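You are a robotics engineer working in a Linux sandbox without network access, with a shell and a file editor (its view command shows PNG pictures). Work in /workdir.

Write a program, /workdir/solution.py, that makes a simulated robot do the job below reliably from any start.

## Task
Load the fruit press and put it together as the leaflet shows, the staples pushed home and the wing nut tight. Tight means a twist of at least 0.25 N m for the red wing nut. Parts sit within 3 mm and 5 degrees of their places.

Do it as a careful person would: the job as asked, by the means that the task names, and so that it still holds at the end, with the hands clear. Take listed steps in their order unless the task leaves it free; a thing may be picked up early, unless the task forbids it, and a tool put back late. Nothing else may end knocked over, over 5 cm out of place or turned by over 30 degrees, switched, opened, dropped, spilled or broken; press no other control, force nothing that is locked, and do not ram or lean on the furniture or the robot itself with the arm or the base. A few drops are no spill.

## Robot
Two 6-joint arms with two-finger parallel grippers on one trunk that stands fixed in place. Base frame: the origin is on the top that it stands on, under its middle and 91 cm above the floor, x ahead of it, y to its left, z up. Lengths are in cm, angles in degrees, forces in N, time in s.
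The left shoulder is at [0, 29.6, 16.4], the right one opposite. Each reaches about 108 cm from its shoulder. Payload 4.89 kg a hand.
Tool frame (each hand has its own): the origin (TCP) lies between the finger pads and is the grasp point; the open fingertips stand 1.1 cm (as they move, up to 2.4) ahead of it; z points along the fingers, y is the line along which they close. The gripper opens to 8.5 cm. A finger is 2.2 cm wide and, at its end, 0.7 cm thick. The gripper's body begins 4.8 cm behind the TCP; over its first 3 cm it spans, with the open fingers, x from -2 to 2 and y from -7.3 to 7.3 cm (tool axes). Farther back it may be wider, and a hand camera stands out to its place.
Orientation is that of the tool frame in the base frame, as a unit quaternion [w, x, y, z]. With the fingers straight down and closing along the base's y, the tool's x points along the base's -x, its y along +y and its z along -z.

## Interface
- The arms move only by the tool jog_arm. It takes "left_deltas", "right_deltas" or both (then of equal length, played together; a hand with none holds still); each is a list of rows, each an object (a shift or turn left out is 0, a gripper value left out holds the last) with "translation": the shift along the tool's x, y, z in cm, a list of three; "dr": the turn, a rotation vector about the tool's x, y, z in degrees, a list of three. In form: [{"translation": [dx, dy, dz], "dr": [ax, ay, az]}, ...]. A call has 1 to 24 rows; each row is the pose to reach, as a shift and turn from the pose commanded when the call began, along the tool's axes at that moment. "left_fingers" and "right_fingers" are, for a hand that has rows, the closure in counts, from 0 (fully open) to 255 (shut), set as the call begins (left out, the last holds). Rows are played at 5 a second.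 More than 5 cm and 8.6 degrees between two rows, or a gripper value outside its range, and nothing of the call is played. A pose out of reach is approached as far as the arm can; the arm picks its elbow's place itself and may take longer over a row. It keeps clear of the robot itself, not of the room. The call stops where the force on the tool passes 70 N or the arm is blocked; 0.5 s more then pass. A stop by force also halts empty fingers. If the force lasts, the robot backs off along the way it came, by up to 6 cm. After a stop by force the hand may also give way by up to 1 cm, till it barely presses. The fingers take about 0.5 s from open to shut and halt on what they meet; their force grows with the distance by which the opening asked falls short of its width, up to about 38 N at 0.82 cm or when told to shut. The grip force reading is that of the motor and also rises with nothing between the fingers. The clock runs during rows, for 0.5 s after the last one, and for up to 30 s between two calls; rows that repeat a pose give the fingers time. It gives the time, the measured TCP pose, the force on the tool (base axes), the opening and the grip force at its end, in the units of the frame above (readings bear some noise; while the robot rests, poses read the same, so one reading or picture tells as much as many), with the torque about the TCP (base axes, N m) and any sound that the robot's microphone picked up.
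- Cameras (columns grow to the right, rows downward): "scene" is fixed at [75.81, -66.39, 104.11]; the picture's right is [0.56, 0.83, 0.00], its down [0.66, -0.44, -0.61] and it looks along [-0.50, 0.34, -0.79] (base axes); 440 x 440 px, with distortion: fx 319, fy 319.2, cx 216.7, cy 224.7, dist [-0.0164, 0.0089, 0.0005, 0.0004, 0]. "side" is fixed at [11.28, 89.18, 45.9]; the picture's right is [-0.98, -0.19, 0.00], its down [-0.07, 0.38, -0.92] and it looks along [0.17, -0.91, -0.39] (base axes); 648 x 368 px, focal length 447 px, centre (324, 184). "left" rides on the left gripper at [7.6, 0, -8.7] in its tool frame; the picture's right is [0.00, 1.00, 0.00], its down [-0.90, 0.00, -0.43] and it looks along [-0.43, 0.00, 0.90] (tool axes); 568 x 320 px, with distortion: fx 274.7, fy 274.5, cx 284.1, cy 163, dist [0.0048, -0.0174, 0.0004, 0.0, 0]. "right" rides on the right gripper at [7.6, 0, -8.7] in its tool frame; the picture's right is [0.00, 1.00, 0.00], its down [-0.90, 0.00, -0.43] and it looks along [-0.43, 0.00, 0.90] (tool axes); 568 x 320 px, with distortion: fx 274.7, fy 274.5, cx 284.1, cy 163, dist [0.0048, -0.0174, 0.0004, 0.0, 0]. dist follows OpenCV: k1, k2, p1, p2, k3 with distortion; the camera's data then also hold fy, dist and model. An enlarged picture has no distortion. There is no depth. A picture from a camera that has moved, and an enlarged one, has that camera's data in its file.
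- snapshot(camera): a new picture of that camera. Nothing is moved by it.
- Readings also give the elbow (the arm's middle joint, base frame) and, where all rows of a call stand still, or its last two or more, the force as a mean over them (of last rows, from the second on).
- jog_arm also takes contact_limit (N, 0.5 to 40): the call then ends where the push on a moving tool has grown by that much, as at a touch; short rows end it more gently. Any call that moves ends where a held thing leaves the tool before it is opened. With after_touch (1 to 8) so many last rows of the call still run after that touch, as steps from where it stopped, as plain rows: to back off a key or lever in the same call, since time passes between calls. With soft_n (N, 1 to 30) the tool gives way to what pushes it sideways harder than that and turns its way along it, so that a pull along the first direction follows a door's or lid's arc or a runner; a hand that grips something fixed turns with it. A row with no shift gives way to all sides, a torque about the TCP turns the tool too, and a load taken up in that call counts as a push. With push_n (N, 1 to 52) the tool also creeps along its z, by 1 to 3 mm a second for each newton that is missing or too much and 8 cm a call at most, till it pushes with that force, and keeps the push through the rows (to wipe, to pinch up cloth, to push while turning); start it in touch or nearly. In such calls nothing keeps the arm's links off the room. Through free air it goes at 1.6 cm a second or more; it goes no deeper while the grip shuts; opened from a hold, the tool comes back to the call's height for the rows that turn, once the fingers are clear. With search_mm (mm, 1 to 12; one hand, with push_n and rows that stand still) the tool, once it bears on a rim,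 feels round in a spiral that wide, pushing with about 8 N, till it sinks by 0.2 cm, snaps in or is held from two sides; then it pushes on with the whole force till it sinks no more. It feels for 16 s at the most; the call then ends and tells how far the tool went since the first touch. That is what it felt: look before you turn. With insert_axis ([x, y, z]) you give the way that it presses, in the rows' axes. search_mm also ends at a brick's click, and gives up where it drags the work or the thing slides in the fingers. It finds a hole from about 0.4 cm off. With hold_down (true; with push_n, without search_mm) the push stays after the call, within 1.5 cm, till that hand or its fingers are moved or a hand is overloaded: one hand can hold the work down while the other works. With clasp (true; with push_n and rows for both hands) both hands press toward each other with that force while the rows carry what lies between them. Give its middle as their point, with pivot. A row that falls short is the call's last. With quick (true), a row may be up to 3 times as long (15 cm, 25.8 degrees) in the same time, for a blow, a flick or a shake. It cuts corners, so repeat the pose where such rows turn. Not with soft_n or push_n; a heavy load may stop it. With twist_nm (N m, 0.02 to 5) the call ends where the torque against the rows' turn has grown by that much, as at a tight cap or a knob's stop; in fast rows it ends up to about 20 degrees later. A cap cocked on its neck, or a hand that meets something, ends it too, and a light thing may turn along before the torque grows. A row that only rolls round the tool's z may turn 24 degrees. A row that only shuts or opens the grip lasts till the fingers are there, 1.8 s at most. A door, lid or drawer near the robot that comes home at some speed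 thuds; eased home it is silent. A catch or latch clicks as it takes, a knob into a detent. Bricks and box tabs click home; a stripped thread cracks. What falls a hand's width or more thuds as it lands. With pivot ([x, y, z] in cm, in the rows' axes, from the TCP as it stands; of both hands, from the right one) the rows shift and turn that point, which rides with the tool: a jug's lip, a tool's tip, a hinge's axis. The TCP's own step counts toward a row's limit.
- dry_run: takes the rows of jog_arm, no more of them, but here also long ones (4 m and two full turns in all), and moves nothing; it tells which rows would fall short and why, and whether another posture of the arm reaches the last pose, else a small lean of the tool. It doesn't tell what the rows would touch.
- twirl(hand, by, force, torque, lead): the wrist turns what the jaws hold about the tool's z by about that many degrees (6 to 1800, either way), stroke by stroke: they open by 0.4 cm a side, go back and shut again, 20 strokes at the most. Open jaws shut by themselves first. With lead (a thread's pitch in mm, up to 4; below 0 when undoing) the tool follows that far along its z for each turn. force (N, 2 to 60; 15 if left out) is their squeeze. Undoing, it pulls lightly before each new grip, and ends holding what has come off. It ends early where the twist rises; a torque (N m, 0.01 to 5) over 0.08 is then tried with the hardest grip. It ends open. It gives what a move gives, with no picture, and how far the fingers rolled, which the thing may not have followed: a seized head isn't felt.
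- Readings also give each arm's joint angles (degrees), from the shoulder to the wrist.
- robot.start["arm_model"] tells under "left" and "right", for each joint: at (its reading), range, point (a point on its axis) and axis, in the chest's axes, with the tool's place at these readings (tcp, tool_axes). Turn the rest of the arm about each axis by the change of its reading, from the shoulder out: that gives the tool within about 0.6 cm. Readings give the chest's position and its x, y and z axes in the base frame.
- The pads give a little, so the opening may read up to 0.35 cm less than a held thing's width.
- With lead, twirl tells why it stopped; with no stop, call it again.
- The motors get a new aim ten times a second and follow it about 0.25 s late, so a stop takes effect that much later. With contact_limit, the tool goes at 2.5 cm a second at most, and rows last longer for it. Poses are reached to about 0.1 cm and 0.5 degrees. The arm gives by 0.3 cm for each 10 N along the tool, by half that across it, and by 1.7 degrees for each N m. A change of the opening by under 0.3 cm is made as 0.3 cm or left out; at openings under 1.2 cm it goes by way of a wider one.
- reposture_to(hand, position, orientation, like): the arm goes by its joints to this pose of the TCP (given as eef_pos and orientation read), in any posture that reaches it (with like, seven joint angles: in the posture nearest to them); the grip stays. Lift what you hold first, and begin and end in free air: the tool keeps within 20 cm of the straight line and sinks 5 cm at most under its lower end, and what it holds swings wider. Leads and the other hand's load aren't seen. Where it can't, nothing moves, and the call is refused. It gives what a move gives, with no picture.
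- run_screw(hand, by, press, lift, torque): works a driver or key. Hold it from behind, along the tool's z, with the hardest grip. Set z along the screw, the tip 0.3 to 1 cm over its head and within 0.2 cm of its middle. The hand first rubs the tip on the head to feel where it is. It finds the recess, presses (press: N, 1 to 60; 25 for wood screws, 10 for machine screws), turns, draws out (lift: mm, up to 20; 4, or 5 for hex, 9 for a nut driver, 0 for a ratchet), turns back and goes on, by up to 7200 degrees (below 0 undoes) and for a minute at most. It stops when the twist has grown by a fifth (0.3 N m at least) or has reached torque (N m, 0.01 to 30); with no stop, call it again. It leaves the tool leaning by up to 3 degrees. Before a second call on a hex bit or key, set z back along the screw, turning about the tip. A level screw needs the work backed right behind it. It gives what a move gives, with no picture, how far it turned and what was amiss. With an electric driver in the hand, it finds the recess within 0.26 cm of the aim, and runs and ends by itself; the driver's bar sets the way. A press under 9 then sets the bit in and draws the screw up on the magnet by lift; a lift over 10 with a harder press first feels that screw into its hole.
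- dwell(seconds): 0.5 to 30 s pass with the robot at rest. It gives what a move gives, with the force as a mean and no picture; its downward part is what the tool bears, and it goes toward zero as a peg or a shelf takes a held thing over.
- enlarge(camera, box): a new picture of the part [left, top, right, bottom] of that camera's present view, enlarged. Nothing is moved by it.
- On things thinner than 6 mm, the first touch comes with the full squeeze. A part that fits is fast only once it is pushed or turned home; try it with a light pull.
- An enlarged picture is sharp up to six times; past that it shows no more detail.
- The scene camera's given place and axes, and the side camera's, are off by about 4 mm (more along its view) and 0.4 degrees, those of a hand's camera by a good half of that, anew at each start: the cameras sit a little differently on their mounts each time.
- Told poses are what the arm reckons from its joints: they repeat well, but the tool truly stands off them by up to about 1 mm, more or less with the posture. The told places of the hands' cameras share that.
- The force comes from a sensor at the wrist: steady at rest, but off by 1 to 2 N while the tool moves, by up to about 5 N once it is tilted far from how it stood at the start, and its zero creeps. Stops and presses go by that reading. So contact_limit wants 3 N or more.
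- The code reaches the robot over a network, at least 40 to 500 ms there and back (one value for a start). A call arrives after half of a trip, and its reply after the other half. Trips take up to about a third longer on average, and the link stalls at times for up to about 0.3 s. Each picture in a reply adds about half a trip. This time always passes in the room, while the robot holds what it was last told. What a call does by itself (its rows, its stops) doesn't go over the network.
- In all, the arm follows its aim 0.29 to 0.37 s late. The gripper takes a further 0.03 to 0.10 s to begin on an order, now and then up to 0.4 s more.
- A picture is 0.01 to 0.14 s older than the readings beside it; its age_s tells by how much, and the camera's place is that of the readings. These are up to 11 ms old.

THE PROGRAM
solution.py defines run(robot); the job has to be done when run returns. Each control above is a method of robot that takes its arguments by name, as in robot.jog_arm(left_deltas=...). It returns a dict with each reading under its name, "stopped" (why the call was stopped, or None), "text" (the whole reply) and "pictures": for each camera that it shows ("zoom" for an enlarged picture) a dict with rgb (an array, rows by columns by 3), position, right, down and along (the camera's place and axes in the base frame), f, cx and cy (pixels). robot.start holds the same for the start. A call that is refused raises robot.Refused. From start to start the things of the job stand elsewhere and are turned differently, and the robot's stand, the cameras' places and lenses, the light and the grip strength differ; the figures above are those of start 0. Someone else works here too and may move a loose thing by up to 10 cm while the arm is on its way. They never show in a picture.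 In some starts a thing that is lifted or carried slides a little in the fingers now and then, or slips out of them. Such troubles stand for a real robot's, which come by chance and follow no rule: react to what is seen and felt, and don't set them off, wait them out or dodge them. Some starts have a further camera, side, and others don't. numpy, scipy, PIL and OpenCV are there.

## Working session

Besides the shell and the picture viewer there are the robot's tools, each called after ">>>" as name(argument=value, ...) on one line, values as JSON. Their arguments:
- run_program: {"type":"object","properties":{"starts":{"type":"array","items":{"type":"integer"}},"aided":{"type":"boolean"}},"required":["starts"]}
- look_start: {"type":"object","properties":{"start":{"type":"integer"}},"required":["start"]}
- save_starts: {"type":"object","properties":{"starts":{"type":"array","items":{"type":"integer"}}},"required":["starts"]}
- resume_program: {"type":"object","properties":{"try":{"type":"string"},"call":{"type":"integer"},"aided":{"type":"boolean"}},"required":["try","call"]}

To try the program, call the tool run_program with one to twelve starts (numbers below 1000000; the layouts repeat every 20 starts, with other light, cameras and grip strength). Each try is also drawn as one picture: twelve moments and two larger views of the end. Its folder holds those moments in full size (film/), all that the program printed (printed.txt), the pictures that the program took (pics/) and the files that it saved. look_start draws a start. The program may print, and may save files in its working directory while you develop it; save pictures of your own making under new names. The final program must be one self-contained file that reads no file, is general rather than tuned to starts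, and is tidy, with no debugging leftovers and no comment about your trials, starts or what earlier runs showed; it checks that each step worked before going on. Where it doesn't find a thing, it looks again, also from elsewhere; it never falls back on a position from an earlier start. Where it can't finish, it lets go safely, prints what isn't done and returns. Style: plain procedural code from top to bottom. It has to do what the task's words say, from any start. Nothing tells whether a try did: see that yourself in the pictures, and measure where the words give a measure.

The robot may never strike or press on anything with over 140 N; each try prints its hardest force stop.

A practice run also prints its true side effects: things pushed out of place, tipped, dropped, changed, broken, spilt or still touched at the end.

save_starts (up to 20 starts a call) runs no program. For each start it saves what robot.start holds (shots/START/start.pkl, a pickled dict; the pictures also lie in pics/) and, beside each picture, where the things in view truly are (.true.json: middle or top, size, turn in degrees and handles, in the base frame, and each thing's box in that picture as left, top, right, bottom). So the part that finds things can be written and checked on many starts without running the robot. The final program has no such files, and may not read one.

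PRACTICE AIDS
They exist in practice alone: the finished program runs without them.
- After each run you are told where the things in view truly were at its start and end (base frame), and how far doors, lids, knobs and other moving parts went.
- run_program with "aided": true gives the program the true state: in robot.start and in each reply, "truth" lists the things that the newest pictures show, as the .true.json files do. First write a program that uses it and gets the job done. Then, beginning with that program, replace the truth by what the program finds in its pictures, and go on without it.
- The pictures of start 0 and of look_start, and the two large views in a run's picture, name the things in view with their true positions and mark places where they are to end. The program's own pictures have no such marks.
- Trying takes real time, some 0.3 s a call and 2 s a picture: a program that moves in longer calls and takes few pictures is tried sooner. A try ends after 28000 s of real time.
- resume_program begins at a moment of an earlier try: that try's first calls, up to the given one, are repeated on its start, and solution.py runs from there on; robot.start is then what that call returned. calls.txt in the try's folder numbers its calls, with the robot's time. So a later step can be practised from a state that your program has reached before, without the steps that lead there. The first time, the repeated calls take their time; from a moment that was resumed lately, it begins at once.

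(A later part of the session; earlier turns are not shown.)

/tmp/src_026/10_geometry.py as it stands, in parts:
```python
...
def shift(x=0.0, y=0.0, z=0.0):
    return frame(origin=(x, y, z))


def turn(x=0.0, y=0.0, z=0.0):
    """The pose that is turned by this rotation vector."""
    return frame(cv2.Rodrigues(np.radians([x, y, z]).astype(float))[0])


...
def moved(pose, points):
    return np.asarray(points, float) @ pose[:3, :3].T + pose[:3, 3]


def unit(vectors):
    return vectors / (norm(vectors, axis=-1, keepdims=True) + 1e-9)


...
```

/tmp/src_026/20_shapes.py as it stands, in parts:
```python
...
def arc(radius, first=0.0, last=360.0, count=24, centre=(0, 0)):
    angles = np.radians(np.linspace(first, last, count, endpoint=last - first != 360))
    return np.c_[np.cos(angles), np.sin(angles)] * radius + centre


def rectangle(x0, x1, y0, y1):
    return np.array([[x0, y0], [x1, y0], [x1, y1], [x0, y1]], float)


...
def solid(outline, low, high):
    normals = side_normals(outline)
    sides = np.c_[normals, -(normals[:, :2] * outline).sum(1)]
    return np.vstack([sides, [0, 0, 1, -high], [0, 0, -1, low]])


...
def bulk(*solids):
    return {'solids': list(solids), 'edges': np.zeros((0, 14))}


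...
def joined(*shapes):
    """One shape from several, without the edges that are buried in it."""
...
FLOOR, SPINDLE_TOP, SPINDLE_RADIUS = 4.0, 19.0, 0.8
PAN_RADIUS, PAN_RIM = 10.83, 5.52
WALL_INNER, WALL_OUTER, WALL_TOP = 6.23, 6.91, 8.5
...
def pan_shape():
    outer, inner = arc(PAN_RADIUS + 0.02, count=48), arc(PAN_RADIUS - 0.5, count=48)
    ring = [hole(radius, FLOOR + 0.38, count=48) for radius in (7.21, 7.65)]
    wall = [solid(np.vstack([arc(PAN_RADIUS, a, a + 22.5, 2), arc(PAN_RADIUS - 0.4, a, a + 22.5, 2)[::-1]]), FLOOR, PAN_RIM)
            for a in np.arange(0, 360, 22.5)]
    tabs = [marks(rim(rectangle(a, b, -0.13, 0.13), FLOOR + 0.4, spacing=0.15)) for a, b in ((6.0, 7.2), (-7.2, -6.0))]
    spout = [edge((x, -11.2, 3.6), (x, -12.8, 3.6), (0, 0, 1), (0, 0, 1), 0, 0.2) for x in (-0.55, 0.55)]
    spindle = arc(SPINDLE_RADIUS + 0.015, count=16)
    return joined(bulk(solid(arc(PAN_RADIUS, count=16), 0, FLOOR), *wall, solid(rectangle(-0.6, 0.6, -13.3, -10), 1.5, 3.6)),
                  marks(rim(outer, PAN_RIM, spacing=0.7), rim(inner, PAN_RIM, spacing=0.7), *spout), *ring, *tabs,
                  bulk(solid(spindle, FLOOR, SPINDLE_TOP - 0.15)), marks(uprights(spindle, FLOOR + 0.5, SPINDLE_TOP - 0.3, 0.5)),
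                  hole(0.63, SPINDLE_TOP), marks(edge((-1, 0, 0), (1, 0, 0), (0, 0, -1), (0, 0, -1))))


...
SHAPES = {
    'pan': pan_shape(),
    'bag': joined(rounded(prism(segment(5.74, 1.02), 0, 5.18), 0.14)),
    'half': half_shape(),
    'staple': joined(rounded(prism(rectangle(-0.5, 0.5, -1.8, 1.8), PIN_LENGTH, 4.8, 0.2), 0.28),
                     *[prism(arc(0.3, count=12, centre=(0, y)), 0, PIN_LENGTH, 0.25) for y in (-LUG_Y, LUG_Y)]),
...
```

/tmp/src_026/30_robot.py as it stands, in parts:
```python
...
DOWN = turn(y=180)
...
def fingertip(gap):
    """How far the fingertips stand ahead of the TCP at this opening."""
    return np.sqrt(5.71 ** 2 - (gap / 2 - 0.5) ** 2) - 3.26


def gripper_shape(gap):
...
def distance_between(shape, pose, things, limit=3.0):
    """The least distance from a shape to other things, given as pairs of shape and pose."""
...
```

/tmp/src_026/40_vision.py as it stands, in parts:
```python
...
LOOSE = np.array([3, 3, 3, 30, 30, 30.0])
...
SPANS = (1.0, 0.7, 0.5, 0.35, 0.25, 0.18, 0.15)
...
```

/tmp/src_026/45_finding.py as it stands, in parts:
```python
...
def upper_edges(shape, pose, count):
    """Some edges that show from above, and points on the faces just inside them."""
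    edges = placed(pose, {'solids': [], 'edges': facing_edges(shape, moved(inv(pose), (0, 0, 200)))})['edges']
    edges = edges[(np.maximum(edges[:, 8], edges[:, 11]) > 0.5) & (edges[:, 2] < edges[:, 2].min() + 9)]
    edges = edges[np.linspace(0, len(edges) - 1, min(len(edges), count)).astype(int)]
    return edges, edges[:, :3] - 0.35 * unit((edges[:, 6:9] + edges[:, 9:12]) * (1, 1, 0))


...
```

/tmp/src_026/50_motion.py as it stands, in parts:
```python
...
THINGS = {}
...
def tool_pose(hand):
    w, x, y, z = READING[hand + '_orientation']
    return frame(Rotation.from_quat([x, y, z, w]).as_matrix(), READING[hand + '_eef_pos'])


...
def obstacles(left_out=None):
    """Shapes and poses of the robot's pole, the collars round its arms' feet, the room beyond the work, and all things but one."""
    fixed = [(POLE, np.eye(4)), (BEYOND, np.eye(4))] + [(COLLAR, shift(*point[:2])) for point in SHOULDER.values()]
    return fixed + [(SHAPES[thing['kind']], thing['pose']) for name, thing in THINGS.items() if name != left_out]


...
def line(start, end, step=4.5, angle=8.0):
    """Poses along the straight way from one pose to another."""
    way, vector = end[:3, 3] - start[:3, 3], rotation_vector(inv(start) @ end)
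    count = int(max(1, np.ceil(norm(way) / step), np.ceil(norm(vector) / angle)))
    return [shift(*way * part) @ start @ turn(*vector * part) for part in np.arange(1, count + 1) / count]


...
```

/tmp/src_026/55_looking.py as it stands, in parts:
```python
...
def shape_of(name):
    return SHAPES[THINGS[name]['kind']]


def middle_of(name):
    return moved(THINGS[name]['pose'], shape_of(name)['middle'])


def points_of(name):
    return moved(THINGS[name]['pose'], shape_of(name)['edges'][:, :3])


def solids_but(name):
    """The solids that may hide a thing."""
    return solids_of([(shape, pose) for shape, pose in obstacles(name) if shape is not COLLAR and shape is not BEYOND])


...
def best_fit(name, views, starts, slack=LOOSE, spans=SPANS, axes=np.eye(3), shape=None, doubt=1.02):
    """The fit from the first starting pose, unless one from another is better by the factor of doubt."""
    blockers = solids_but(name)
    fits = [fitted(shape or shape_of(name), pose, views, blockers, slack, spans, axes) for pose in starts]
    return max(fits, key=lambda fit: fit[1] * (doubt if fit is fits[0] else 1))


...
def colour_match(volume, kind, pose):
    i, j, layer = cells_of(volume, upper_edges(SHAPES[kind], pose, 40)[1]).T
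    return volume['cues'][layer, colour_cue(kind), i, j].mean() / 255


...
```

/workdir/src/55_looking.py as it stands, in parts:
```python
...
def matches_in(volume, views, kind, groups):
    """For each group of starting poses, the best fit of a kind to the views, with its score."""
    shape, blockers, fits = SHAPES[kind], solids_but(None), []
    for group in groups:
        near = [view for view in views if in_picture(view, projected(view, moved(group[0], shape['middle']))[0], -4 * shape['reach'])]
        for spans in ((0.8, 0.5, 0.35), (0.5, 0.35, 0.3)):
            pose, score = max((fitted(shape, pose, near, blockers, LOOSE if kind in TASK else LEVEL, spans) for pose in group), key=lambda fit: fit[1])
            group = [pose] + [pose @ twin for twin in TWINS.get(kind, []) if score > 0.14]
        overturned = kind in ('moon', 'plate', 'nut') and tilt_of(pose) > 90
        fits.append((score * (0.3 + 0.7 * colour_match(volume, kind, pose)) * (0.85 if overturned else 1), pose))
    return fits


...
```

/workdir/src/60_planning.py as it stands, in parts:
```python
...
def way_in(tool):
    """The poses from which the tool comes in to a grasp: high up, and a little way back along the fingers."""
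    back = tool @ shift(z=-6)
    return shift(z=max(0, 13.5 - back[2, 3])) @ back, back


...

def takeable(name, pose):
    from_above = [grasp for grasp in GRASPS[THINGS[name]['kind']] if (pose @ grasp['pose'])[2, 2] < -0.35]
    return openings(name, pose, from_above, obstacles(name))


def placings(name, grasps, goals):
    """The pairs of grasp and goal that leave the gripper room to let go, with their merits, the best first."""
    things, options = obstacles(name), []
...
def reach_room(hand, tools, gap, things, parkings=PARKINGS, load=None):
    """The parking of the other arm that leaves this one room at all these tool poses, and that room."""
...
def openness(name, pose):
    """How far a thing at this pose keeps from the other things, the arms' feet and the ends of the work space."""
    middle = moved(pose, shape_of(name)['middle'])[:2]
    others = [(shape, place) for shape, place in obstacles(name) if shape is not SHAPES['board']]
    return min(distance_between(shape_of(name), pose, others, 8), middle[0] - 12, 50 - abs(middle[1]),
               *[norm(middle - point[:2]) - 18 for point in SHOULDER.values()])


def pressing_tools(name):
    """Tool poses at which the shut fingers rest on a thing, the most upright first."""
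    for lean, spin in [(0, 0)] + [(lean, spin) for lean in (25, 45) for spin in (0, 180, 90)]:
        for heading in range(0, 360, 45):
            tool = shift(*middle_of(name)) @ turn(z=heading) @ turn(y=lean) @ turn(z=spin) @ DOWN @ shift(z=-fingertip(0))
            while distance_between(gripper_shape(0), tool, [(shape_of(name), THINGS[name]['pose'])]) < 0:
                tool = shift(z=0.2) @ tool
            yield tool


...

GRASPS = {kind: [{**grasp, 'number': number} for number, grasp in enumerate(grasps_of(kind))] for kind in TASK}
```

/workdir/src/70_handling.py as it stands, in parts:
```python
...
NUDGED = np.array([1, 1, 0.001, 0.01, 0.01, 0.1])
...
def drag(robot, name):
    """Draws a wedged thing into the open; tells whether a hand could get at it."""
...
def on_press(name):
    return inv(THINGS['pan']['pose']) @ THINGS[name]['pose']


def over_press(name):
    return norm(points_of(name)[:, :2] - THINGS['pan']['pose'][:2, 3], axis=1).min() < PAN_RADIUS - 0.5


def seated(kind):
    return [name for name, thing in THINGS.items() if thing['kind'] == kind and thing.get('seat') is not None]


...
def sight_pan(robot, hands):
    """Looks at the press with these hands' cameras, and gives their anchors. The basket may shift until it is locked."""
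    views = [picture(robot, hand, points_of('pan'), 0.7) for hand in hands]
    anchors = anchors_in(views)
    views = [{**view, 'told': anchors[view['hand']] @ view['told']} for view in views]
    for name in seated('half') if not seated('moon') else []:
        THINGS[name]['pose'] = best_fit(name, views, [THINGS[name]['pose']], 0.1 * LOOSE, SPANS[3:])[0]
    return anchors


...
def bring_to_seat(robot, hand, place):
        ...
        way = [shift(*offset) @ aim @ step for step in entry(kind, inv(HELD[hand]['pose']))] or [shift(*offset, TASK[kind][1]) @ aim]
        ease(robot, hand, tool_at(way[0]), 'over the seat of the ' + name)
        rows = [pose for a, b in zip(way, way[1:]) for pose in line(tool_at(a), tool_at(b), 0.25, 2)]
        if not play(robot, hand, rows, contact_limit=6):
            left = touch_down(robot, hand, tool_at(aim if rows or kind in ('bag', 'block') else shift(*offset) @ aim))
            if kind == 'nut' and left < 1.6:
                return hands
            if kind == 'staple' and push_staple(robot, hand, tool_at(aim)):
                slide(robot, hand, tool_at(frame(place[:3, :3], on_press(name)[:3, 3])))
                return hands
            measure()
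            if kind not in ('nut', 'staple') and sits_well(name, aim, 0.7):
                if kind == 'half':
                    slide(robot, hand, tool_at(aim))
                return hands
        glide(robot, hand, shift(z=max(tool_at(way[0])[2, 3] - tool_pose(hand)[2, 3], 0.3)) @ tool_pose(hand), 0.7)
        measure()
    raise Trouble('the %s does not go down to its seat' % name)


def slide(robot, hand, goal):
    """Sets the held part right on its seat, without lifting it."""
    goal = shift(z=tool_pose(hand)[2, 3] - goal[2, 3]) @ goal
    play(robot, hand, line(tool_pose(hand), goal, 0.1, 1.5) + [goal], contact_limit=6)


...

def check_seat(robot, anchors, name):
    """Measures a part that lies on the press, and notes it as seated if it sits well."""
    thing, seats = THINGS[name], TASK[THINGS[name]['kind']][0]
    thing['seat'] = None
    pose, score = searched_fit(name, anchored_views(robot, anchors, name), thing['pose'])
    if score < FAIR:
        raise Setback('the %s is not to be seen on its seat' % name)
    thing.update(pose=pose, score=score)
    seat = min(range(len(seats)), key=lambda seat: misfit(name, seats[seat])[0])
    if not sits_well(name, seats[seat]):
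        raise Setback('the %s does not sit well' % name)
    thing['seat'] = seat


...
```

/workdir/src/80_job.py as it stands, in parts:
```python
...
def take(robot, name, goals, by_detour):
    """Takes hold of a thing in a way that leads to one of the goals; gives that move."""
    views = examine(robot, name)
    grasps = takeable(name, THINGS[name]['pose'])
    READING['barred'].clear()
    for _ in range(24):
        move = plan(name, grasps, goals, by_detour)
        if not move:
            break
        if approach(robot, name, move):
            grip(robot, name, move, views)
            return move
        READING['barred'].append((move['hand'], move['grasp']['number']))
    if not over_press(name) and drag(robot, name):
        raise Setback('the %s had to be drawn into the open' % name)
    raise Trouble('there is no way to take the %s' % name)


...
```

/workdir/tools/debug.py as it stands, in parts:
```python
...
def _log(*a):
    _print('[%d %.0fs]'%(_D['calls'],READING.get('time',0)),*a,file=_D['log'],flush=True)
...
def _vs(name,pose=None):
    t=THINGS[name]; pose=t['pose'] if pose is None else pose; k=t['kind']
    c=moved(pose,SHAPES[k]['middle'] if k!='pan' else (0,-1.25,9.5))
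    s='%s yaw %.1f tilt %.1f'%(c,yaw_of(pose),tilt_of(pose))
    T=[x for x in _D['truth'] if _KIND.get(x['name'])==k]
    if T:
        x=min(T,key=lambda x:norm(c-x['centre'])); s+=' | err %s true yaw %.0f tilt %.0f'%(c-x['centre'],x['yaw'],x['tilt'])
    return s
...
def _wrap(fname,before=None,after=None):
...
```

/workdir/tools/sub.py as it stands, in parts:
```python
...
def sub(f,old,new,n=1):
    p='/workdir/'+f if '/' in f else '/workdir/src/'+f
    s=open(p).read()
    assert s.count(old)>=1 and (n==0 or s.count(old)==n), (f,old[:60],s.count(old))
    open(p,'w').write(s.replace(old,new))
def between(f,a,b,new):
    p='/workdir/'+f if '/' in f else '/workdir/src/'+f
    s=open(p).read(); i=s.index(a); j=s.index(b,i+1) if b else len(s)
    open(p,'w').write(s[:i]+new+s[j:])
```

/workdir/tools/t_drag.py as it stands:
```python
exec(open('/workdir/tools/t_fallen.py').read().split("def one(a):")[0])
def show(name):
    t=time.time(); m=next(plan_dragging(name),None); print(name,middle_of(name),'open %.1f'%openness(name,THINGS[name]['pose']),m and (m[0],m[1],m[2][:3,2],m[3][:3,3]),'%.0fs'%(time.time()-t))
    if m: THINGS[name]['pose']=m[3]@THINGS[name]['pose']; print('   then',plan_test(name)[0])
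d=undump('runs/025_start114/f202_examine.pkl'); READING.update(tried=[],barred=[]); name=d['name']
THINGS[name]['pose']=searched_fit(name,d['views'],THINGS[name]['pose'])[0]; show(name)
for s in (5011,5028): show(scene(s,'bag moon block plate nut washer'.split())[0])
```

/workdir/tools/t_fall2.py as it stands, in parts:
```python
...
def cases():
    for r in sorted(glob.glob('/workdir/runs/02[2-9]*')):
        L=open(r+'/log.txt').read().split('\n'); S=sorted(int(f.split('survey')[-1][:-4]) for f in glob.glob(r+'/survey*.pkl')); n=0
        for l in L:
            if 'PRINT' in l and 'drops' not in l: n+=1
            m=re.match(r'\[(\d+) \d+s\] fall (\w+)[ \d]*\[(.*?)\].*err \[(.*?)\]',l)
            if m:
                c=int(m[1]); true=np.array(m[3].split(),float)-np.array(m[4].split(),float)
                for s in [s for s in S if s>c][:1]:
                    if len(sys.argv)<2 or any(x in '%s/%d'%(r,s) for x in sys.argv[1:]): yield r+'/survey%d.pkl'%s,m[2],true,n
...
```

View /workdir/v/a.png

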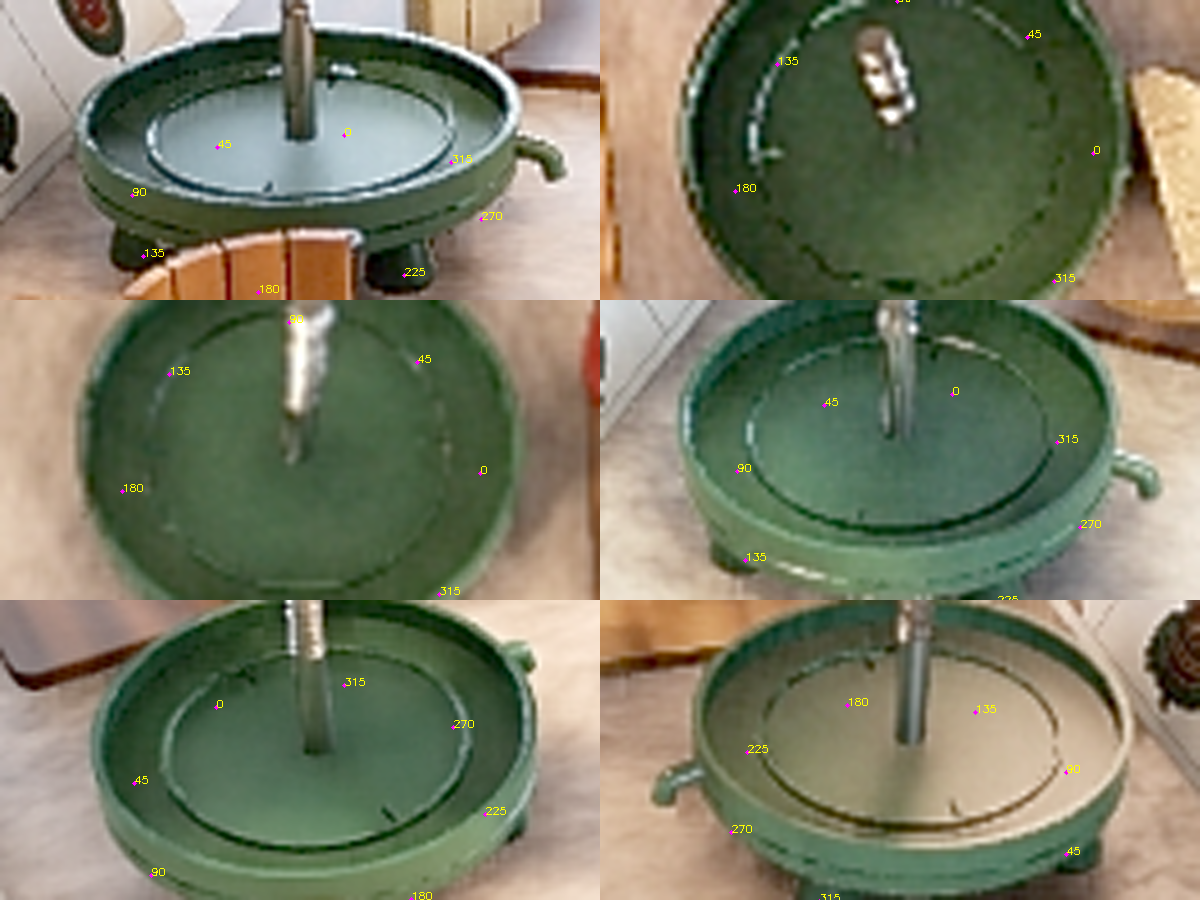

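```bash
cd /workdir && python3 - <<'EOF'
import sys; sys.path.insert(0,'tools')
from sub import *
sub('20_shapes.py','PAN_RADIUS, PAN_RIM = 10.83, 5.52','PAN_RADIUS, PAN_UNDERSIDE, PAN_RIM = 10.83, 3.0, 5.52')
sub('20_shapes.py','''    return joined(bulk(solid(arc(PAN_RADIUS, count=16), 0, FLOOR), *wall, solid(rectangle(-0.6, 0.6, -13.3, -10), 1.5, 3.6)),
''','''    feet = [solid(arc(1.5, count=8, centre=centre), 0, FLOOR) for centre in arc(8.7, 45, 405, 4)]
    return joined(bulk(solid(arc(PAN_RADIUS, count=16), PAN_UNDERSIDE, FLOOR), *feet, *wall, solid(rectangle(-0.6, 0.6, -13.3, -10), 1.5, 3.6)),
''')
sub('55_looking.py','''    """For each group of starting poses, the best fit of a kind to the views, with its score."""
    shape, blockers, fits = SHAPES[kind], solids_but(None), []
''','''    """For each group of starting poses, the best fit of a kind to the views, with its score; edges that the press has anyway don't count."""
    shape, blockers, fits = SHAPES[kind], solids_but(None), []
    known = np.vstack([points_of(name) for name, thing in THINGS.items() if name == 'pan' or 'seat' in thing])
''')
sub('55_looking.py','''        fits.append((score * (0.3 + 0.7 * colour_match(volume, kind, pose)) * (0.85 if overturned else 1), pose))
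''','''        own = (norm(upper_edges(shape, pose, 40)[0][:, None, :3] - known, axis=2).min(1) > 0.6).mean()
        fits.append((score * own * (0.3 + 0.7 * colour_match(volume, kind, pose)) * (0.85 if overturned else 1), pose))
''')
sub('60_planning.py','''def takeable(name, pose):
    from_above = [grasp for grasp in GRASPS[THINGS[name]['kind']] if (pose @ grasp['pose'])[2, 2] < -0.35]
''','''def takeable(name, pose):
    """The grasps from above that have room; there are none for a thing that lies partly under the pan."""
    pan = [(SHAPES['pan'], THINGS['pan']['pose'])]
    if 'seat' not in THINGS[name] and min(distance_between(shape_of(name), shift(z=rise) @ pose, pan) for rise in (1, 2, 3, 4)) < -0.25:
        return []
    from_above = [grasp for grasp in GRASPS[THINGS[name]['kind']] if (pose @ grasp['pose'])[2, 2] < -0.35]
''')
between('60_planning.py','def pressing_tools(name):','GRASPS = {kind:','''def pressing_tools(name, way):
    """Tool poses at which the shut fingers rest on a thing that is to be drawn this way: on its middle, or else on its leading side."""
    thing, lowest = [(shape_of(name), THINGS[name]['pose'])], points_of(name)[:, 2].min()
    for lean, spin in [(0, 0)] + [(lean, spin) for lean in (25, 45) for spin in (0, 180, 90)]:
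        for ahead, heading in [(ahead, heading) for ahead in (0, 1.5, 3) for heading in range(0, 360, 45)]:
            point = middle_of(name)[:2] + ahead * unit(way[:2, 3])
            tool = shift(*point, lowest) @ turn(z=heading) @ turn(y=lean) @ turn(z=spin) @ DOWN @ shift(z=-fingertip(0))
            rise = next(rise for rise in np.arange(0, 20, 0.2) if distance_between(gripper_shape(0), shift(z=rise) @ tool, thing) > 0)
            if rise and distance_between(gripper_shape(0), shift(z=rise - 0.4) @ tool, thing) < -0.25:
                yield shift(z=rise) @ tool


def plan_dragging(name):
    """Ways to draw a thing into the open with fingers that press on it: the hand, the other's parking, the tool's pose and the shift."""
    pose, things = THINGS[name]['pose'], obstacles(name)
    ways = [shift(*xy) for length in (4, 8) for xy in arc(length, count=16)]
    ways = [way for way in ways if openness(name, way @ pose) > openness(name, pose) + 0.5]
    for way in sorted(ways, key=lambda way: -openness(name, way @ pose))[:12]:
        gaps = [distance_between(shape_of(name), shift(z=0.2) @ step, things) for step in [pose] + line(pose, way @ pose, 1.0)]
        for tool in pressing_tools(name, way) if min(gaps) > min(gaps[0] - 0.1, -0.1) else []:
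            for hand in SIDE if min(hand_room(step, 0, things) for step in [tool] + line(tool, way @ tool, 2.0)) > 0.3 else []:
                parking, room = reach_room(hand, [tool, way_in(tool)[0], way @ tool, way_in(way @ tool)[0]], 0, things)
                if room > 0.8:
                    yield hand, parking, tool, way


''')
sub('80_job.py',"if not over_press(name) and drag(robot, name):","if 'seat' not in THINGS[name] and drag(robot, name):")
sub('70_handling.py','''    for name in seated('half') if not seated('moon') else []:
        THINGS[name]['pose'] = best_fit(name, views, [THINGS[name]['pose']], 0.1 * LOOSE, SPANS[3:])[0]
    return anchors
''','''    if seated('half') and not seated('moon'):
        for name in seated('half'):
            THINGS[name]['pose'] = best_fit(name, views, [THINGS[name]['pose']], 0.1 * LOOSE, SPANS[3:])[0]
        THINGS['pan']['pose'] = best_fit('pan', views, [THINGS['pan']['pose']], NUDGED, SPANS[2:])[0]
    return anchors
''')
sub('70_handling.py','''on_press(name)[:3, 3])))
                return hands
''','''on_press(name)[:3, 3])))
                centre_basket(robot, hand, hands)
                return hands
''')
sub('70_handling.py','''def check_seat(robot, anchors, name):''','''def centre_basket(robot, hand, hands):
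    """With the last staple home and still held, takes up the basket's play in the pan so that it stands in the middle."""
    for _ in range(2 * len(seated('staple'))):
        sight_pan(robot, hands)
        off = np.mean([moved(on_press(name), shape_of(name)['middle'])[0] for name in seated('half')])
        if abs(off) > 0.1:
            slide(robot, hand, shift(*-np.clip(off, -0.25, 0.25) * THINGS['pan']['pose'][:3, 0]) @ tool_pose(hand))


def check_seat(robot, anchors, name):''')
EOF
grep -n "PAN_RADIUS, PAN" src/20_shapes.py
cat >> tools/debug.py <<'EOF'
def _off(): return np.mean([moved(on_press(n),shape_of(n)['middle']) for n in seated('half')],0)[:2]
_wrap('centre_basket',after=lambda r,*a:_log('centred',_off(),*[_vs(n) for n in seated('half')]))
_wrap('slide',before=lambda robot,hand,goal:_log('slide',(goal-tool_pose(hand))[:2,3]))
EOF
sed -i "s#02\[2-9\]\*#02[259]*#" tools/t_fall2.py
export OMP_NUM_THREADS=1 OPENBLAS_NUM_THREADS=1; python3 tools/t_drag.py; time python3 tools/t_fall2.py 029_start141 025_start118
```

```text
106:PAN_RADIUS, PAN_UNDERSIDE, PAN_RIM = 10.83, 3.0, 5.52
bag 1 [ 36.39 -15.19   3.18] open 0.7 ('left', 60, array([ 0.,  0., -1.]), array([8., 0., 0.])) 0s
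   then HANDOVER
moon 1 [14.38  1.96  1.39] open 2.4 ('left', 60, array([ 0.,  0., -1.]), array([ 3.06, -7.39,  0.  ])) 0s
   then HANDOVER
bag 1 [19.1  47.    2.59] open -4.0 ('left', 60, array([-0.42,  0.  , -0.91]), array([3.7 , 1.53, 0.  ])) 1s
   then 
ok   025_start118/survey160.pkl bag 121s true [ 48.8 -28.1   3.6] scores ['0.45', '0.45'] got [ 42.9 -20.2   3.8] 0.45 | [ 48.8 -28.1   3.6] 0.45
ok   025_start118/survey318.pkl half 168s true [54.6 28.2  3.4] scores ['0.40', '0.31'] got [54.7 28.5  3.2] 0.40 | [32.1 28.5  5.5] 0.34
ok   025_start118/survey776.pkl moon 168s true [ 19.5 -20.4   2.6] scores ['0.30', '0.30'] got [ 19.6 -20.5   2.6] 0.30
MISS 025_start118/survey868.pkl moon 177s true [39.6  0.  14.2] scores [] got [27.8 24.3  2.4] 0.13
ok   029_start141/survey147.pkl bag 120s true [ 42.3 -30.1   3.6] scores ['0.45', '0.45'] got [ 42.2 -29.9   3.7] 0.45 | [15.6 -8.3  2.7] 0.38
ok   029_start141/survey382.pkl half 210s true [30.8 26.4  5.8] scores ['0.38'] got [30.7 26.4  5.8] 0.38
Still running in the background as job /tmp/bash_jobs.1000/5f9c57dffa7a (pid 3476).
```

```bash
cat /tmp/bash_jobs.1000/5f9c57dffa7a/stdout | tail -80; cat /tmp/bash_jobs.1000/5f9c57dffa7a/rc; cd /workdir; wc -l src/*
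```

```text
106:PAN_RADIUS, PAN_UNDERSIDE, PAN_RIM = 10.83, 3.0, 5.52
bag 1 [ 36.39 -15.19   3.18] open 0.7 ('left', 60, array([ 0.,  0., -1.]), array([8., 0., 0.])) 0s
   then HANDOVER
moon 1 [14.38  1.96  1.39] open 2.4 ('left', 60, array([ 0.,  0., -1.]), array([ 3.06, -7.39,  0.  ])) 0s
   then HANDOVER
bag 1 [19.1  47.    2.59] open -4.0 ('left', 60, array([-0.42,  0.  , -0.91]), array([3.7 , 1.53, 0.  ])) 1s
   then 
ok   025_start118/survey160.pkl bag 121s true [ 48.8 -28.1   3.6] scores ['0.45', '0.45'] got [ 42.9 -20.2   3.8] 0.45 | [ 48.8 -28.1   3.6] 0.45
ok   025_start118/survey318.pkl half 168s true [54.6 28.2  3.4] scores ['0.40', '0.31'] got [54.7 28.5  3.2] 0.40 | [32.1 28.5  5.5] 0.34
ok   025_start118/survey776.pkl moon 168s true [ 19.5 -20.4   2.6] scores ['0.30', '0.30'] got [ 19.6 -20.5   2.6] 0.30
MISS 025_start118/survey868.pkl moon 177s true [39.6  0.  14.2] scores [] got [27.8 24.3  2.4] 0.13
ok   029_start141/survey147.pkl bag 120s true [ 42.3 -30.1   3.6] scores ['0.45', '0.45'] got [ 42.2 -29.9   3.7] 0.45 | [15.6 -8.3  2.7] 0.38
ok   029_start141/survey382.pkl half 210s true [30.8 26.4  5.8] scores ['0.38'] got [30.7 26.4  5.8] 0.38
ok   029_start141/survey589.pkl staple 164s true [34.1 25.9  1.7] scores ['0.31', '0.11x'] got [34.1 25.9  1.8] 0.31
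ok   029_start141/survey675.pkl staple 213s true [34.2 25.9  1.7] scores ['0.31', '0.31'] got [34.2 26.   1.8] 0.31
ok   029_start141/survey891.pkl moon 222s true [ 43.9 -11.1   1.4] scores ['0.37'] got [ 14.3 -24.9   1.5] 0.38 | [ 43.9 -10.9   1.6] 0.37
0
    56 src/10_geometry.py
   171 src/20_shapes.py
   126 src/30_robot.py
   166 src/40_vision.py
   133 src/45_finding.py
   245 src/50_motion.py
   335 src/55_looking.py
   369 src/60_planning.py
   391 src/70_handling.py
   218 src/80_job.py
  2210 total
```

```bash
cd /workdir; cat src/10_geometry.py src/20_shapes.py src/30_robot.py
```

```text
"""Loads the fruit press and puts it together in the order of its leaflet.

Lengths are in cm, angles in degrees, forces in N; poses are 4 x 4 matrices in the base frame.
The press frame has its origin under the spindle, x along the basket's seam and the spout at -y.
"""
import cv2
import numpy as np
from numpy.linalg import inv, norm
from scipy.spatial.transform import Rotation


# ---------------------------------------------------------------- poses

def frame(axes=np.eye(3), origin=(0, 0, 0)):
    pose = np.eye(4)
    pose[:3, :3], pose[:3, 3] = axes, origin
    return pose


def shift(x=0.0, y=0.0, z=0.0):
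    return frame(origin=(x, y, z))


def turn(x=0.0, y=0.0, z=0.0):
    """The pose that is turned by this rotation vector."""
    return frame(cv2.Rodrigues(np.radians([x, y, z]).astype(float))[0])


def rotation_vector(pose):
    return Rotation.from_matrix(pose[:3, :3]).as_rotvec(degrees=True)


def moved(pose, points):
    return np.asarray(points, float) @ pose[:3, :3].T + pose[:3, 3]


def unit(vectors):
    return vectors / (norm(vectors, axis=-1, keepdims=True) + 1e-9)


def yaw_of(pose):
    return np.degrees(np.arctan2(pose[1, 0] - pose[0, 1], pose[0, 0] + pose[1, 1]))


def tilt_of(pose):
    return np.degrees(np.arccos(np.clip(pose[2, 2], -1, 1)))


def wrapped(angle, period=360.0):
    return (angle + period / 2) % period - period / 2


def turned_about(pose, point, vector):
    """The pose after a turn by a rotation vector (base axes) about a point."""
    return shift(*point) @ turn(*vector) @ shift(*-np.asarray(point)) @ pose


# ---------------------------------------------------------------- shapes
# A shape holds convex solids (rows of face planes) and samples of its edges (rows of point,
# direction, the normals of both faces, 1 where the edge shows only as an outline, and its rounding).

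def arc(radius, first=0.0, last=360.0, count=24, centre=(0, 0)):
    angles = np.radians(np.linspace(first, last, count, endpoint=last - first != 360))
    return np.c_[np.cos(angles), np.sin(angles)] * radius + centre


def rectangle(x0, x1, y0, y1):
    return np.array([[x0, y0], [x1, y0], [x1, y1], [x0, y1]], float)


def segment(radius, flat, count=13):
    angle = np.degrees(np.arcsin(flat / radius))
    return arc(radius, angle, 180 - angle, count)


def side_normals(outline):
    along = unit(np.roll(outline, -1, axis=0) - outline)
    return np.c_[along[:, 1], -along[:, 0], np.zeros(len(outline))]


def solid(outline, low, high):
    normals = side_normals(outline)
    sides = np.c_[normals, -(normals[:, :2] * outline).sum(1)]
    return np.vstack([sides, [0, 0, 1, -high], [0, 0, -1, low]])


def edge(start, end, first, second, outline_only=0, spacing=0.4):
    start, end = np.array(start, float), np.array(end, float)
    count = max(1, int(round(norm(end - start) / spacing)))
    points = start + (end - start) * ((np.arange(count) + 0.5) / count)[:, None]
    return np.c_[points, np.tile(np.r_[unit(end - start), first, second, outline_only, 0], (count, 1))]


def rim(outline, height, facing=1, closed=True, spacing=0.4):
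    """The edges of an outline at one height, between a level face and the sides."""
    pairs = zip(outline, np.roll(outline, -1, axis=0), side_normals(outline))
    rows = [edge([*a, height], [*b, height], (0, 0, facing), n, 0, spacing) for a, b, n in pairs]
    return np.vstack(rows if closed else rows[:-1])


def uprights(outline, low, high, spacing=0.4):
    normals = side_normals(outline)
    corners = zip(outline, np.roll(normals, 1, axis=0), normals)
    return np.vstack([edge([*p, low], [*p, high], a, b, a @ b > 0.8, spacing) for p, a, b in corners])


def prism(outline, low, high, spacing=0.4):
    edges = [rim(outline, high, 1, True, spacing), rim(outline, low, -1, True, spacing), uprights(outline, low, high, spacing)]
    return {'solids': [solid(outline, low, high)], 'edges': np.vstack(edges)}


def rounded(shape, radius):
    shape['edges'][:, 13] = radius
    shape['edges'][:, 12] = np.maximum(shape['edges'][:, 12], radius > 0.15)
    return shape


def marks(*edges):
    return {'solids': [], 'edges': np.vstack(edges)}


def bulk(*solids):
    return {'solids': list(solids), 'edges': np.zeros((0, 14))}


def hole(radius, height, centre=(0, 0), count=16):
    edges = rim(arc(radius, count=count, centre=centre), height, spacing=0.3)
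    edges[:, 9:12] = (0, 0, 1)
    return marks(edges)


def placed(pose, shape):
    edges = shape['edges'].copy()
    edges[:, :3] = moved(pose, edges[:, :3])
    for column in (3, 6, 9):
        edges[:, column:column + 3] = edges[:, column:column + 3] @ pose[:3, :3].T
    return {'solids': [planes @ inv(pose) for planes in shape['solids']], 'edges': edges}


def depth_outside(planes, points):
    """How far the points are outside a convex solid at least; negative inside it."""
    return (points @ planes[:, :3].T + planes[:, 3]).max(-1)


def joined(*shapes):
    """One shape from several, without the edges that are buried in it."""
    solids = [planes for shape in shapes for planes in shape['solids']]
    edges = np.vstack([shape['edges'] for shape in shapes])
    for planes in solids:
        edges = edges[depth_outside(planes, edges[:, :3]) > -0.08]
    low, high = edges[:, :3].min(0), edges[:, :3].max(0)
    return {'solids': solids, 'edges': edges, 'middle': (low + high) / 2, 'reach': norm(high - low) / 2}


def slab(length, width, corner):
    """The outline of a rectangle with round corners."""
    x, y = length / 2 - corner, width / 2 - corner
    return np.vstack([arc(corner, 90 * i, 90 * i + 90, 3, centre) for i, centre in enumerate([(x, y), (-x, y), (-x, -y), (x, -y)])])


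FLOOR, SPINDLE_TOP, SPINDLE_RADIUS = 4.0, 19.0, 0.8
PAN_RADIUS, PAN_UNDERSIDE, PAN_RIM = 10.83, 3.0, 5.52
WALL_INNER, WALL_OUTER, WALL_TOP = 6.23, 6.91, 8.5
LUG_X, LUG_Y, LUG_TOP = 8.2, 1.1, 7.47
PIN_LENGTH = 2.2
BOARD_TOP = 1.2
ACROSS_X = frame([[0, 0, 1], [1, 0, 0], [0, 1, 0]])


def pan_shape():
    outer, inner = arc(PAN_RADIUS + 0.02, count=48), arc(PAN_RADIUS - 0.5, count=48)
    ring = [hole(radius, FLOOR + 0.38, count=48) for radius in (7.21, 7.65)]
    wall = [solid(np.vstack([arc(PAN_RADIUS, a, a + 22.5, 2), arc(PAN_RADIUS - 0.4, a, a + 22.5, 2)[::-1]]), FLOOR, PAN_RIM)
            for a in np.arange(0, 360, 22.5)]
    tabs = [marks(rim(rectangle(a, b, -0.13, 0.13), FLOOR + 0.4, spacing=0.15)) for a, b in ((6.0, 7.2), (-7.2, -6.0))]
    spout = [edge((x, -11.2, 3.6), (x, -12.8, 3.6), (0, 0, 1), (0, 0, 1), 0, 0.2) for x in (-0.55, 0.55)]
    spindle = arc(SPINDLE_RADIUS + 0.015, count=16)
    feet = [solid(arc(1.5, count=8, centre=centre), 0, FLOOR) for centre in arc(8.7, 45, 405, 4)]
    return joined(bulk(solid(arc(PAN_RADIUS, count=16), PAN_UNDERSIDE, FLOOR), *feet, *wall, solid(rectangle(-0.6, 0.6, -13.3, -10), 1.5, 3.6)),
                  marks(rim(outer, PAN_RIM, spacing=0.7), rim(inner, PAN_RIM, spacing=0.7), *spout), *ring, *tabs,
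                  bulk(solid(spindle, FLOOR, SPINDLE_TOP - 0.15)), marks(uprights(spindle, FLOOR + 0.5, SPINDLE_TOP - 0.3, 0.5)),
                  hole(0.63, SPINDLE_TOP), marks(edge((-1, 0, 0), (1, 0, 0), (0, 0, -1), (0, 0, -1))))


def half_shape():
    inner, outer, hoop = segment(WALL_INNER + 0.02, 0.35, 17), segment(WALL_OUTER + 0.02, 0.37, 17), segment(7.08, 0.4, 17)
    wall = np.vstack([outer, inner[::-1]])
    staves = [solid(np.array([hoop[i], hoop[i + 2], inner[i + 2], inner[i]]), 0, WALL_TOP) for i in range(0, 16, 2)]
    hoops = np.vstack([rim(hoop, height, closed=False, spacing=0.6) for height in (1.48, 3.05, 6.0, 7.55)])
    hoops[:, 6:9] = hoops[:, 9:12]
    gaps = []
    for i in range(2, 16, 2):
        inward = np.r_[-unit(inner[i]), 0]
        gaps += [edge([*inner[i], WALL_TOP], [*outer[i], WALL_TOP], (0, 0, 1), (0, 0, 1), 0, 0.3),
                 edge([*inner[i], 0.3], [*inner[i], WALL_TOP - 0.3], inward, inward, 0, 1.0)]
    lugs = []
    for x in (-LUG_X, LUG_X):
        lugs += [prism(arc(0.75, count=16, centre=(x, LUG_Y)), 5.93, LUG_TOP), hole(0.35, LUG_TOP, (x, LUG_Y), 10)]
    return joined(bulk(*staves), marks(rim(wall, WALL_TOP), rim(wall, 0, -1), uprights(wall, 0, WALL_TOP), hoops, *gaps), *lugs)


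def leaflet_shape():
    """A card that leans back on a stand."""
    profile, facing = np.array([[-9.65, 0], [9.65, 0], [4.5, 26.5]]), (0, -0.88, 0.47)
    card = [(-21, -9.65, 0), (21, -9.65, 0), (21, 4.5, 26.5), (-21, 4.5, 26.5)]
    edges = [edge(a, b, facing, np.negative(facing), 0, 1.0) for a, b in zip(card, card[1:] + card[:1])]
    return joined(marks(*edges, rim(rectangle(-21, 21, -9.6, 9.65), 0.1, spacing=1.0)),
                  bulk(solid(profile, -21, 21) @ inv(ACROSS_X)))


SHAPES = {
    'pan': pan_shape(),
    'bag': joined(rounded(prism(segment(5.74, 1.02), 0, 5.18), 0.14)),
    'half': half_shape(),
    'staple': joined(rounded(prism(rectangle(-0.5, 0.5, -1.8, 1.8), PIN_LENGTH, 4.8, 0.2), 0.28),
                     *[prism(arc(0.3, count=12, centre=(0, y)), 0, PIN_LENGTH, 0.25) for y in (-LUG_Y, LUG_Y)]),
    'moon': joined(prism(segment(6.02, 0.91), 0, 1.17), rounded(prism(rectangle(-4.02, 4.02, 2.5, 3.84), 1.17, 2.77), 0.1)),
    'block': joined(rounded(prism(rectangle(-1.1, 1.1, -4.3, 4.3), 0, 2.4), 0.14)),
    'plate': joined(prism(arc(4.34, count=32), 0, 0.8), prism(arc(1.73), 0.8, 2.38), hole(0.87, 2.38)),
    'washer': joined(prism(arc(1.83), 0, 0.39), hole(0.89, 0.39)),
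    'nut': joined(prism(arc(1.83, count=8), 0, 2.98), hole(0.83, 2.98, count=12),
                  *[rounded(prism(rectangle(x, x + 3.3, -0.7, 0.7), 1.2, 2.98), 0.4) for x in (1.5, -4.8)]),
    'board': {**joined(prism(slab(27, 29, 1.3), 0, BOARD_TOP, 0.8)), 'solids': [solid(slab(27, 29, 1.3), -9, BOARD_TOP)]},
    'holder': joined(prism(rectangle(-2.1, 2.1, -2.5, 2.5), -0.4, PIN_LENGTH, 0.8)),
    'leaflet': leaflet_shape(),
    'unseen': joined(prism(rectangle(14, 90, -70, 70), 0, 20, 50), prism(rectangle(56, 90, -32, 32), 20, 29, 50)),
}

# ---------------------------------------------------------------- the robot's body

SIDE = {'left': -1, 'right': 1}
OTHER = {'left': 'right', 'right': 'left'}
SHOULDER = {}
JOINT_RANGE = np.array([[-168, -90, 12, -62, 20, -172], [168, 108, 161, 268, 160, 172]])
ELBOW_FOLDED = 158.3
OPEN = 8.53
DOWN = turn(y=180)
CAMERA = frame(np.array([[0, 1, 0], [-0.9028, 0, -0.43], [-0.43, 0, 0.9028]]).T, (7.6, 0, -8.68))
POLE = joined(prism(arc(4.6, count=10), 0, 7.5, 1.5), prism(rectangle(-8, 8.2, -2.8, 2.8), 7, 10.5, 1.0),
              placed(shift(0, 0, 9) @ turn(y=-17), prism(arc(2.6, count=8), 0, 70, 2.0)))
COLLAR_RADIUS = 10.0
COLLAR = joined(prism(arc(COLLAR_RADIUS, count=20), 3.3, 6.3, 1.0))
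GRIPPERS = {}


def joints_for(hand, tool):
    """The joint angles that give this pose with the elbow up, or None."""
    side, pointing = SIDE[hand], tool[:3, 2]
    wrist = tool[:3, 3] - 24.2 * pointing - SHOULDER[hand]
    if np.hypot(*wrist[:2]) < 15:
        return None
    heading = np.arctan2(wrist[1], wrist[0]) - np.arcsin(side * 13.4 / np.hypot(*wrist[:2]))
    ahead, leftward = np.array([np.cos(heading), np.sin(heading), 0]), np.array([-np.sin(heading), np.cos(heading), 0])
    link = unit(np.cross(pointing, leftward))
    out, up = (wrist - 10 * link) @ ahead, wrist[2] - 10 * link[2]
    cosine = (out ** 2 + up ** 2 - 42.5 ** 2 - 39.2 ** 2) / (2 * 42.5 * 39.2)
    if abs(cosine) > 1:
        return None
    elbow = np.arccos(cosine)
    lift = np.arctan2(out, up) - np.arctan2(39.2 * np.sin(elbow), 42.5 + 39.2 * cosine)
    pitch = wrapped(lift + elbow - np.arctan2(link @ ahead, link[2]), 2 * np.pi) + np.pi / 2
    return np.degrees([side * heading, lift, elbow, pitch, np.pi / 2 - side * np.arcsin(pointing @ leftward),
                       -side * np.arctan2(-link @ tool[:3, 1], -link @ tool[:3, 0])])


def allowed(joints, spare=0):
    return joints is not None and (joints > JOINT_RANGE[0] + spare).all() and (joints < JOINT_RANGE[1] - spare).all()


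def link_poses(hand, joints):
    side = SIDE[hand]
    column = shift(*SHOULDER[hand]) @ turn(z=side * joints[0])
    upper = column @ turn(y=joints[1])
    fore = upper @ shift(z=42.5) @ turn(y=joints[2])
    wrist = fore @ shift(z=39.2) @ turn(y=-joints[3])
    tool = wrist @ shift(10, 13.4 * side) @ turn(x=side * (90 - joints[4])) @ shift(z=-24.2) @ turn(z=-side * joints[5]) @ DOWN
    return column, upper, fore, wrist, tool


def arm_balls(hand, joints):
    """Balls (x, y, z, radius) that fill the arm: its base and upper arm, its forearm, and its wrist."""
    side = SIDE[hand]
    column, upper, fore, wrist, tool = link_poses(hand, joints)

    def balls(pose, radius, points):
        return np.c_[moved(pose, points), np.full(len(points), radius)]

    inner = [balls(column, 7.6, [(0, 0, -16)]), balls(column, 6.2, [(0, 0, -10), (0, 0, -6), (0, 0, -2), (0, 0, 2)]),
             balls(upper, 6.3, [(0, side * y, z) for y in (7, 11, 15) for z in (0, 42.5)]),
             balls(upper, 5.4, [(0, side * 13.8, z) for z in np.arange(4, 41, 4)])]
    middle = [balls(fore, 6.0, [(0, side, 0)]), balls(fore, 4.2, [(0, side * 0.7, z) for z in np.arange(4, 40, 3.5)])]
    outer = [balls(wrist, 4.3, [(0, -side, 0), (0, side * 6, 0), (-1, side * 13.4, 0), (4, side * 13.4, 0)]),
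             balls(tool, 4.3, [(0, 0, z) for z in (-26, -22, -18, -15)])]
    return np.vstack(inner), np.vstack(middle), np.vstack(outer)


def fingertip(gap):
    """How far the fingertips stand ahead of the TCP at this opening."""
    return np.sqrt(5.71 ** 2 - (gap / 2 - 0.5) ** 2) - 3.26


def gripper_shape(gap):
    key = round(float(min(gap, OPEN)), 1)
    if key not in GRIPPERS:
        pad, tip, angle = key / 2, fingertip(key), 0.8 * (1 - key / OPEN)
        knuckle_y, knuckle_z = 3.2 + 3.3 * np.cos(angle) + 0.37 * np.sin(angle), 3.3 * np.sin(angle) - 0.37 * np.cos(angle) - 8.4
        finger = [(pad, tip), (pad + 0.7, tip), (pad + 1.25, tip - 1.1), (pad + 1.4, tip - 3.8), (pad, tip - 3.8)]
        links = [(pad, tip - 3.9), (pad + 1.5, tip - 3.8), (pad + 3.1, tip - 4.3), (knuckle_y + 0.7, knuckle_z + 0.3),
                 (knuckle_y + 0.5, knuckle_z - 0.8), (3.2, -9.0)]
        knee = [(pad + 0.1, tip - 4.6), (pad + 1.3, tip - 5.3), (1.9, -8.0), (0.6, -7.4)]
        pieces = [prism(rectangle(-2, 2, -2.4, 2.4), -9.8, -4.8, 0.8), prism(arc(4.0, count=12), -14.2, -9.4, 1.0),
                  prism(rectangle(-5.7, -2, -1.8, 1.8), -11.6, -7.6, 0.8)]
        for outline, width in ((finger, 1.1), (links, 1.45), (knee, 1.95)):
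            for mirror in (1, -1):
                hull = cv2.convexHull(np.float32(outline) * np.float32([mirror, 1]))[:, 0].astype(float)
                pieces.append(placed(ACROSS_X, prism(hull, -width, width, 0.5)))
        GRIPPERS[key] = joined(*pieces, prism(rectangle(6.5, 10.3, -2.3, 2.3), -12.4, -7.9, 0.8))
    return GRIPPERS[key]


def distance_to(shape, pose, points, radii=0.0, limit=3.0):
    """The least distance from a shape to balls or points, counted up to a limit."""
    local, radii = moved(inv(pose), points), np.broadcast_to(radii, len(points))
    near = norm(local - shape['middle'], axis=1) < shape['reach'] + limit + radii
    if not near.any():
        return limit
    return min(limit, *[(depth_outside(planes, local[near]) - radii[near]).min() for planes in shape['solids']])


def distance_between(shape, pose, things, limit=3.0):
    """The least distance from a shape to other things, given as pairs of shape and pose."""
    points, middle, least = moved(pose, shape['edges'][:, :3]), moved(pose, shape['middle']), limit
    for other, place in things:
        if norm(moved(place, other['middle']) - middle) < shape['reach'] + other['reach'] + least:
            least = distance_to(other, place, points, limit=least)
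            least = distance_to(shape, pose, moved(place, other['edges'][:, :3]), limit=least)
    return least


def ball_distance(first, second):
    return (norm(first[:, None, :3] - second[:, :3], axis=2) - first[:, None, 3] - second[:, 3]).min()


def body_room(hand, joints, gap, other_joints, other_gap=OPEN):
    """How far this arm keeps from itself, the pole and the other arm; negative where its joints don't allow it."""
    if not allowed(joints):
        return -9.0
    inner, middle, outer = arm_balls(hand, joints)
    others, other_hand = np.vstack(arm_balls(OTHER[hand], other_joints)), (gripper_shape(other_gap), link_poses(OTHER[hand], other_joints)[4])
    moving, around, tool = np.vstack([middle, outer, inner[-10:]]), np.vstack([inner, middle, others]), link_poses(hand, joints)[4]
    return min((ELBOW_FOLDED - joints[2]) / 2, ball_distance(outer, inner), ball_distance(moving, others) - 1,
               distance_to(*other_hand, moving[:, :3], moving[:, 3] + 1), distance_to(gripper_shape(gap), tool, around[:, :3], around[:, 3]),
               distance_between(gripper_shape(gap), tool, [other_hand]), distance_to(POLE, np.eye(4), inner[:, :3], inner[:, 3]))
```

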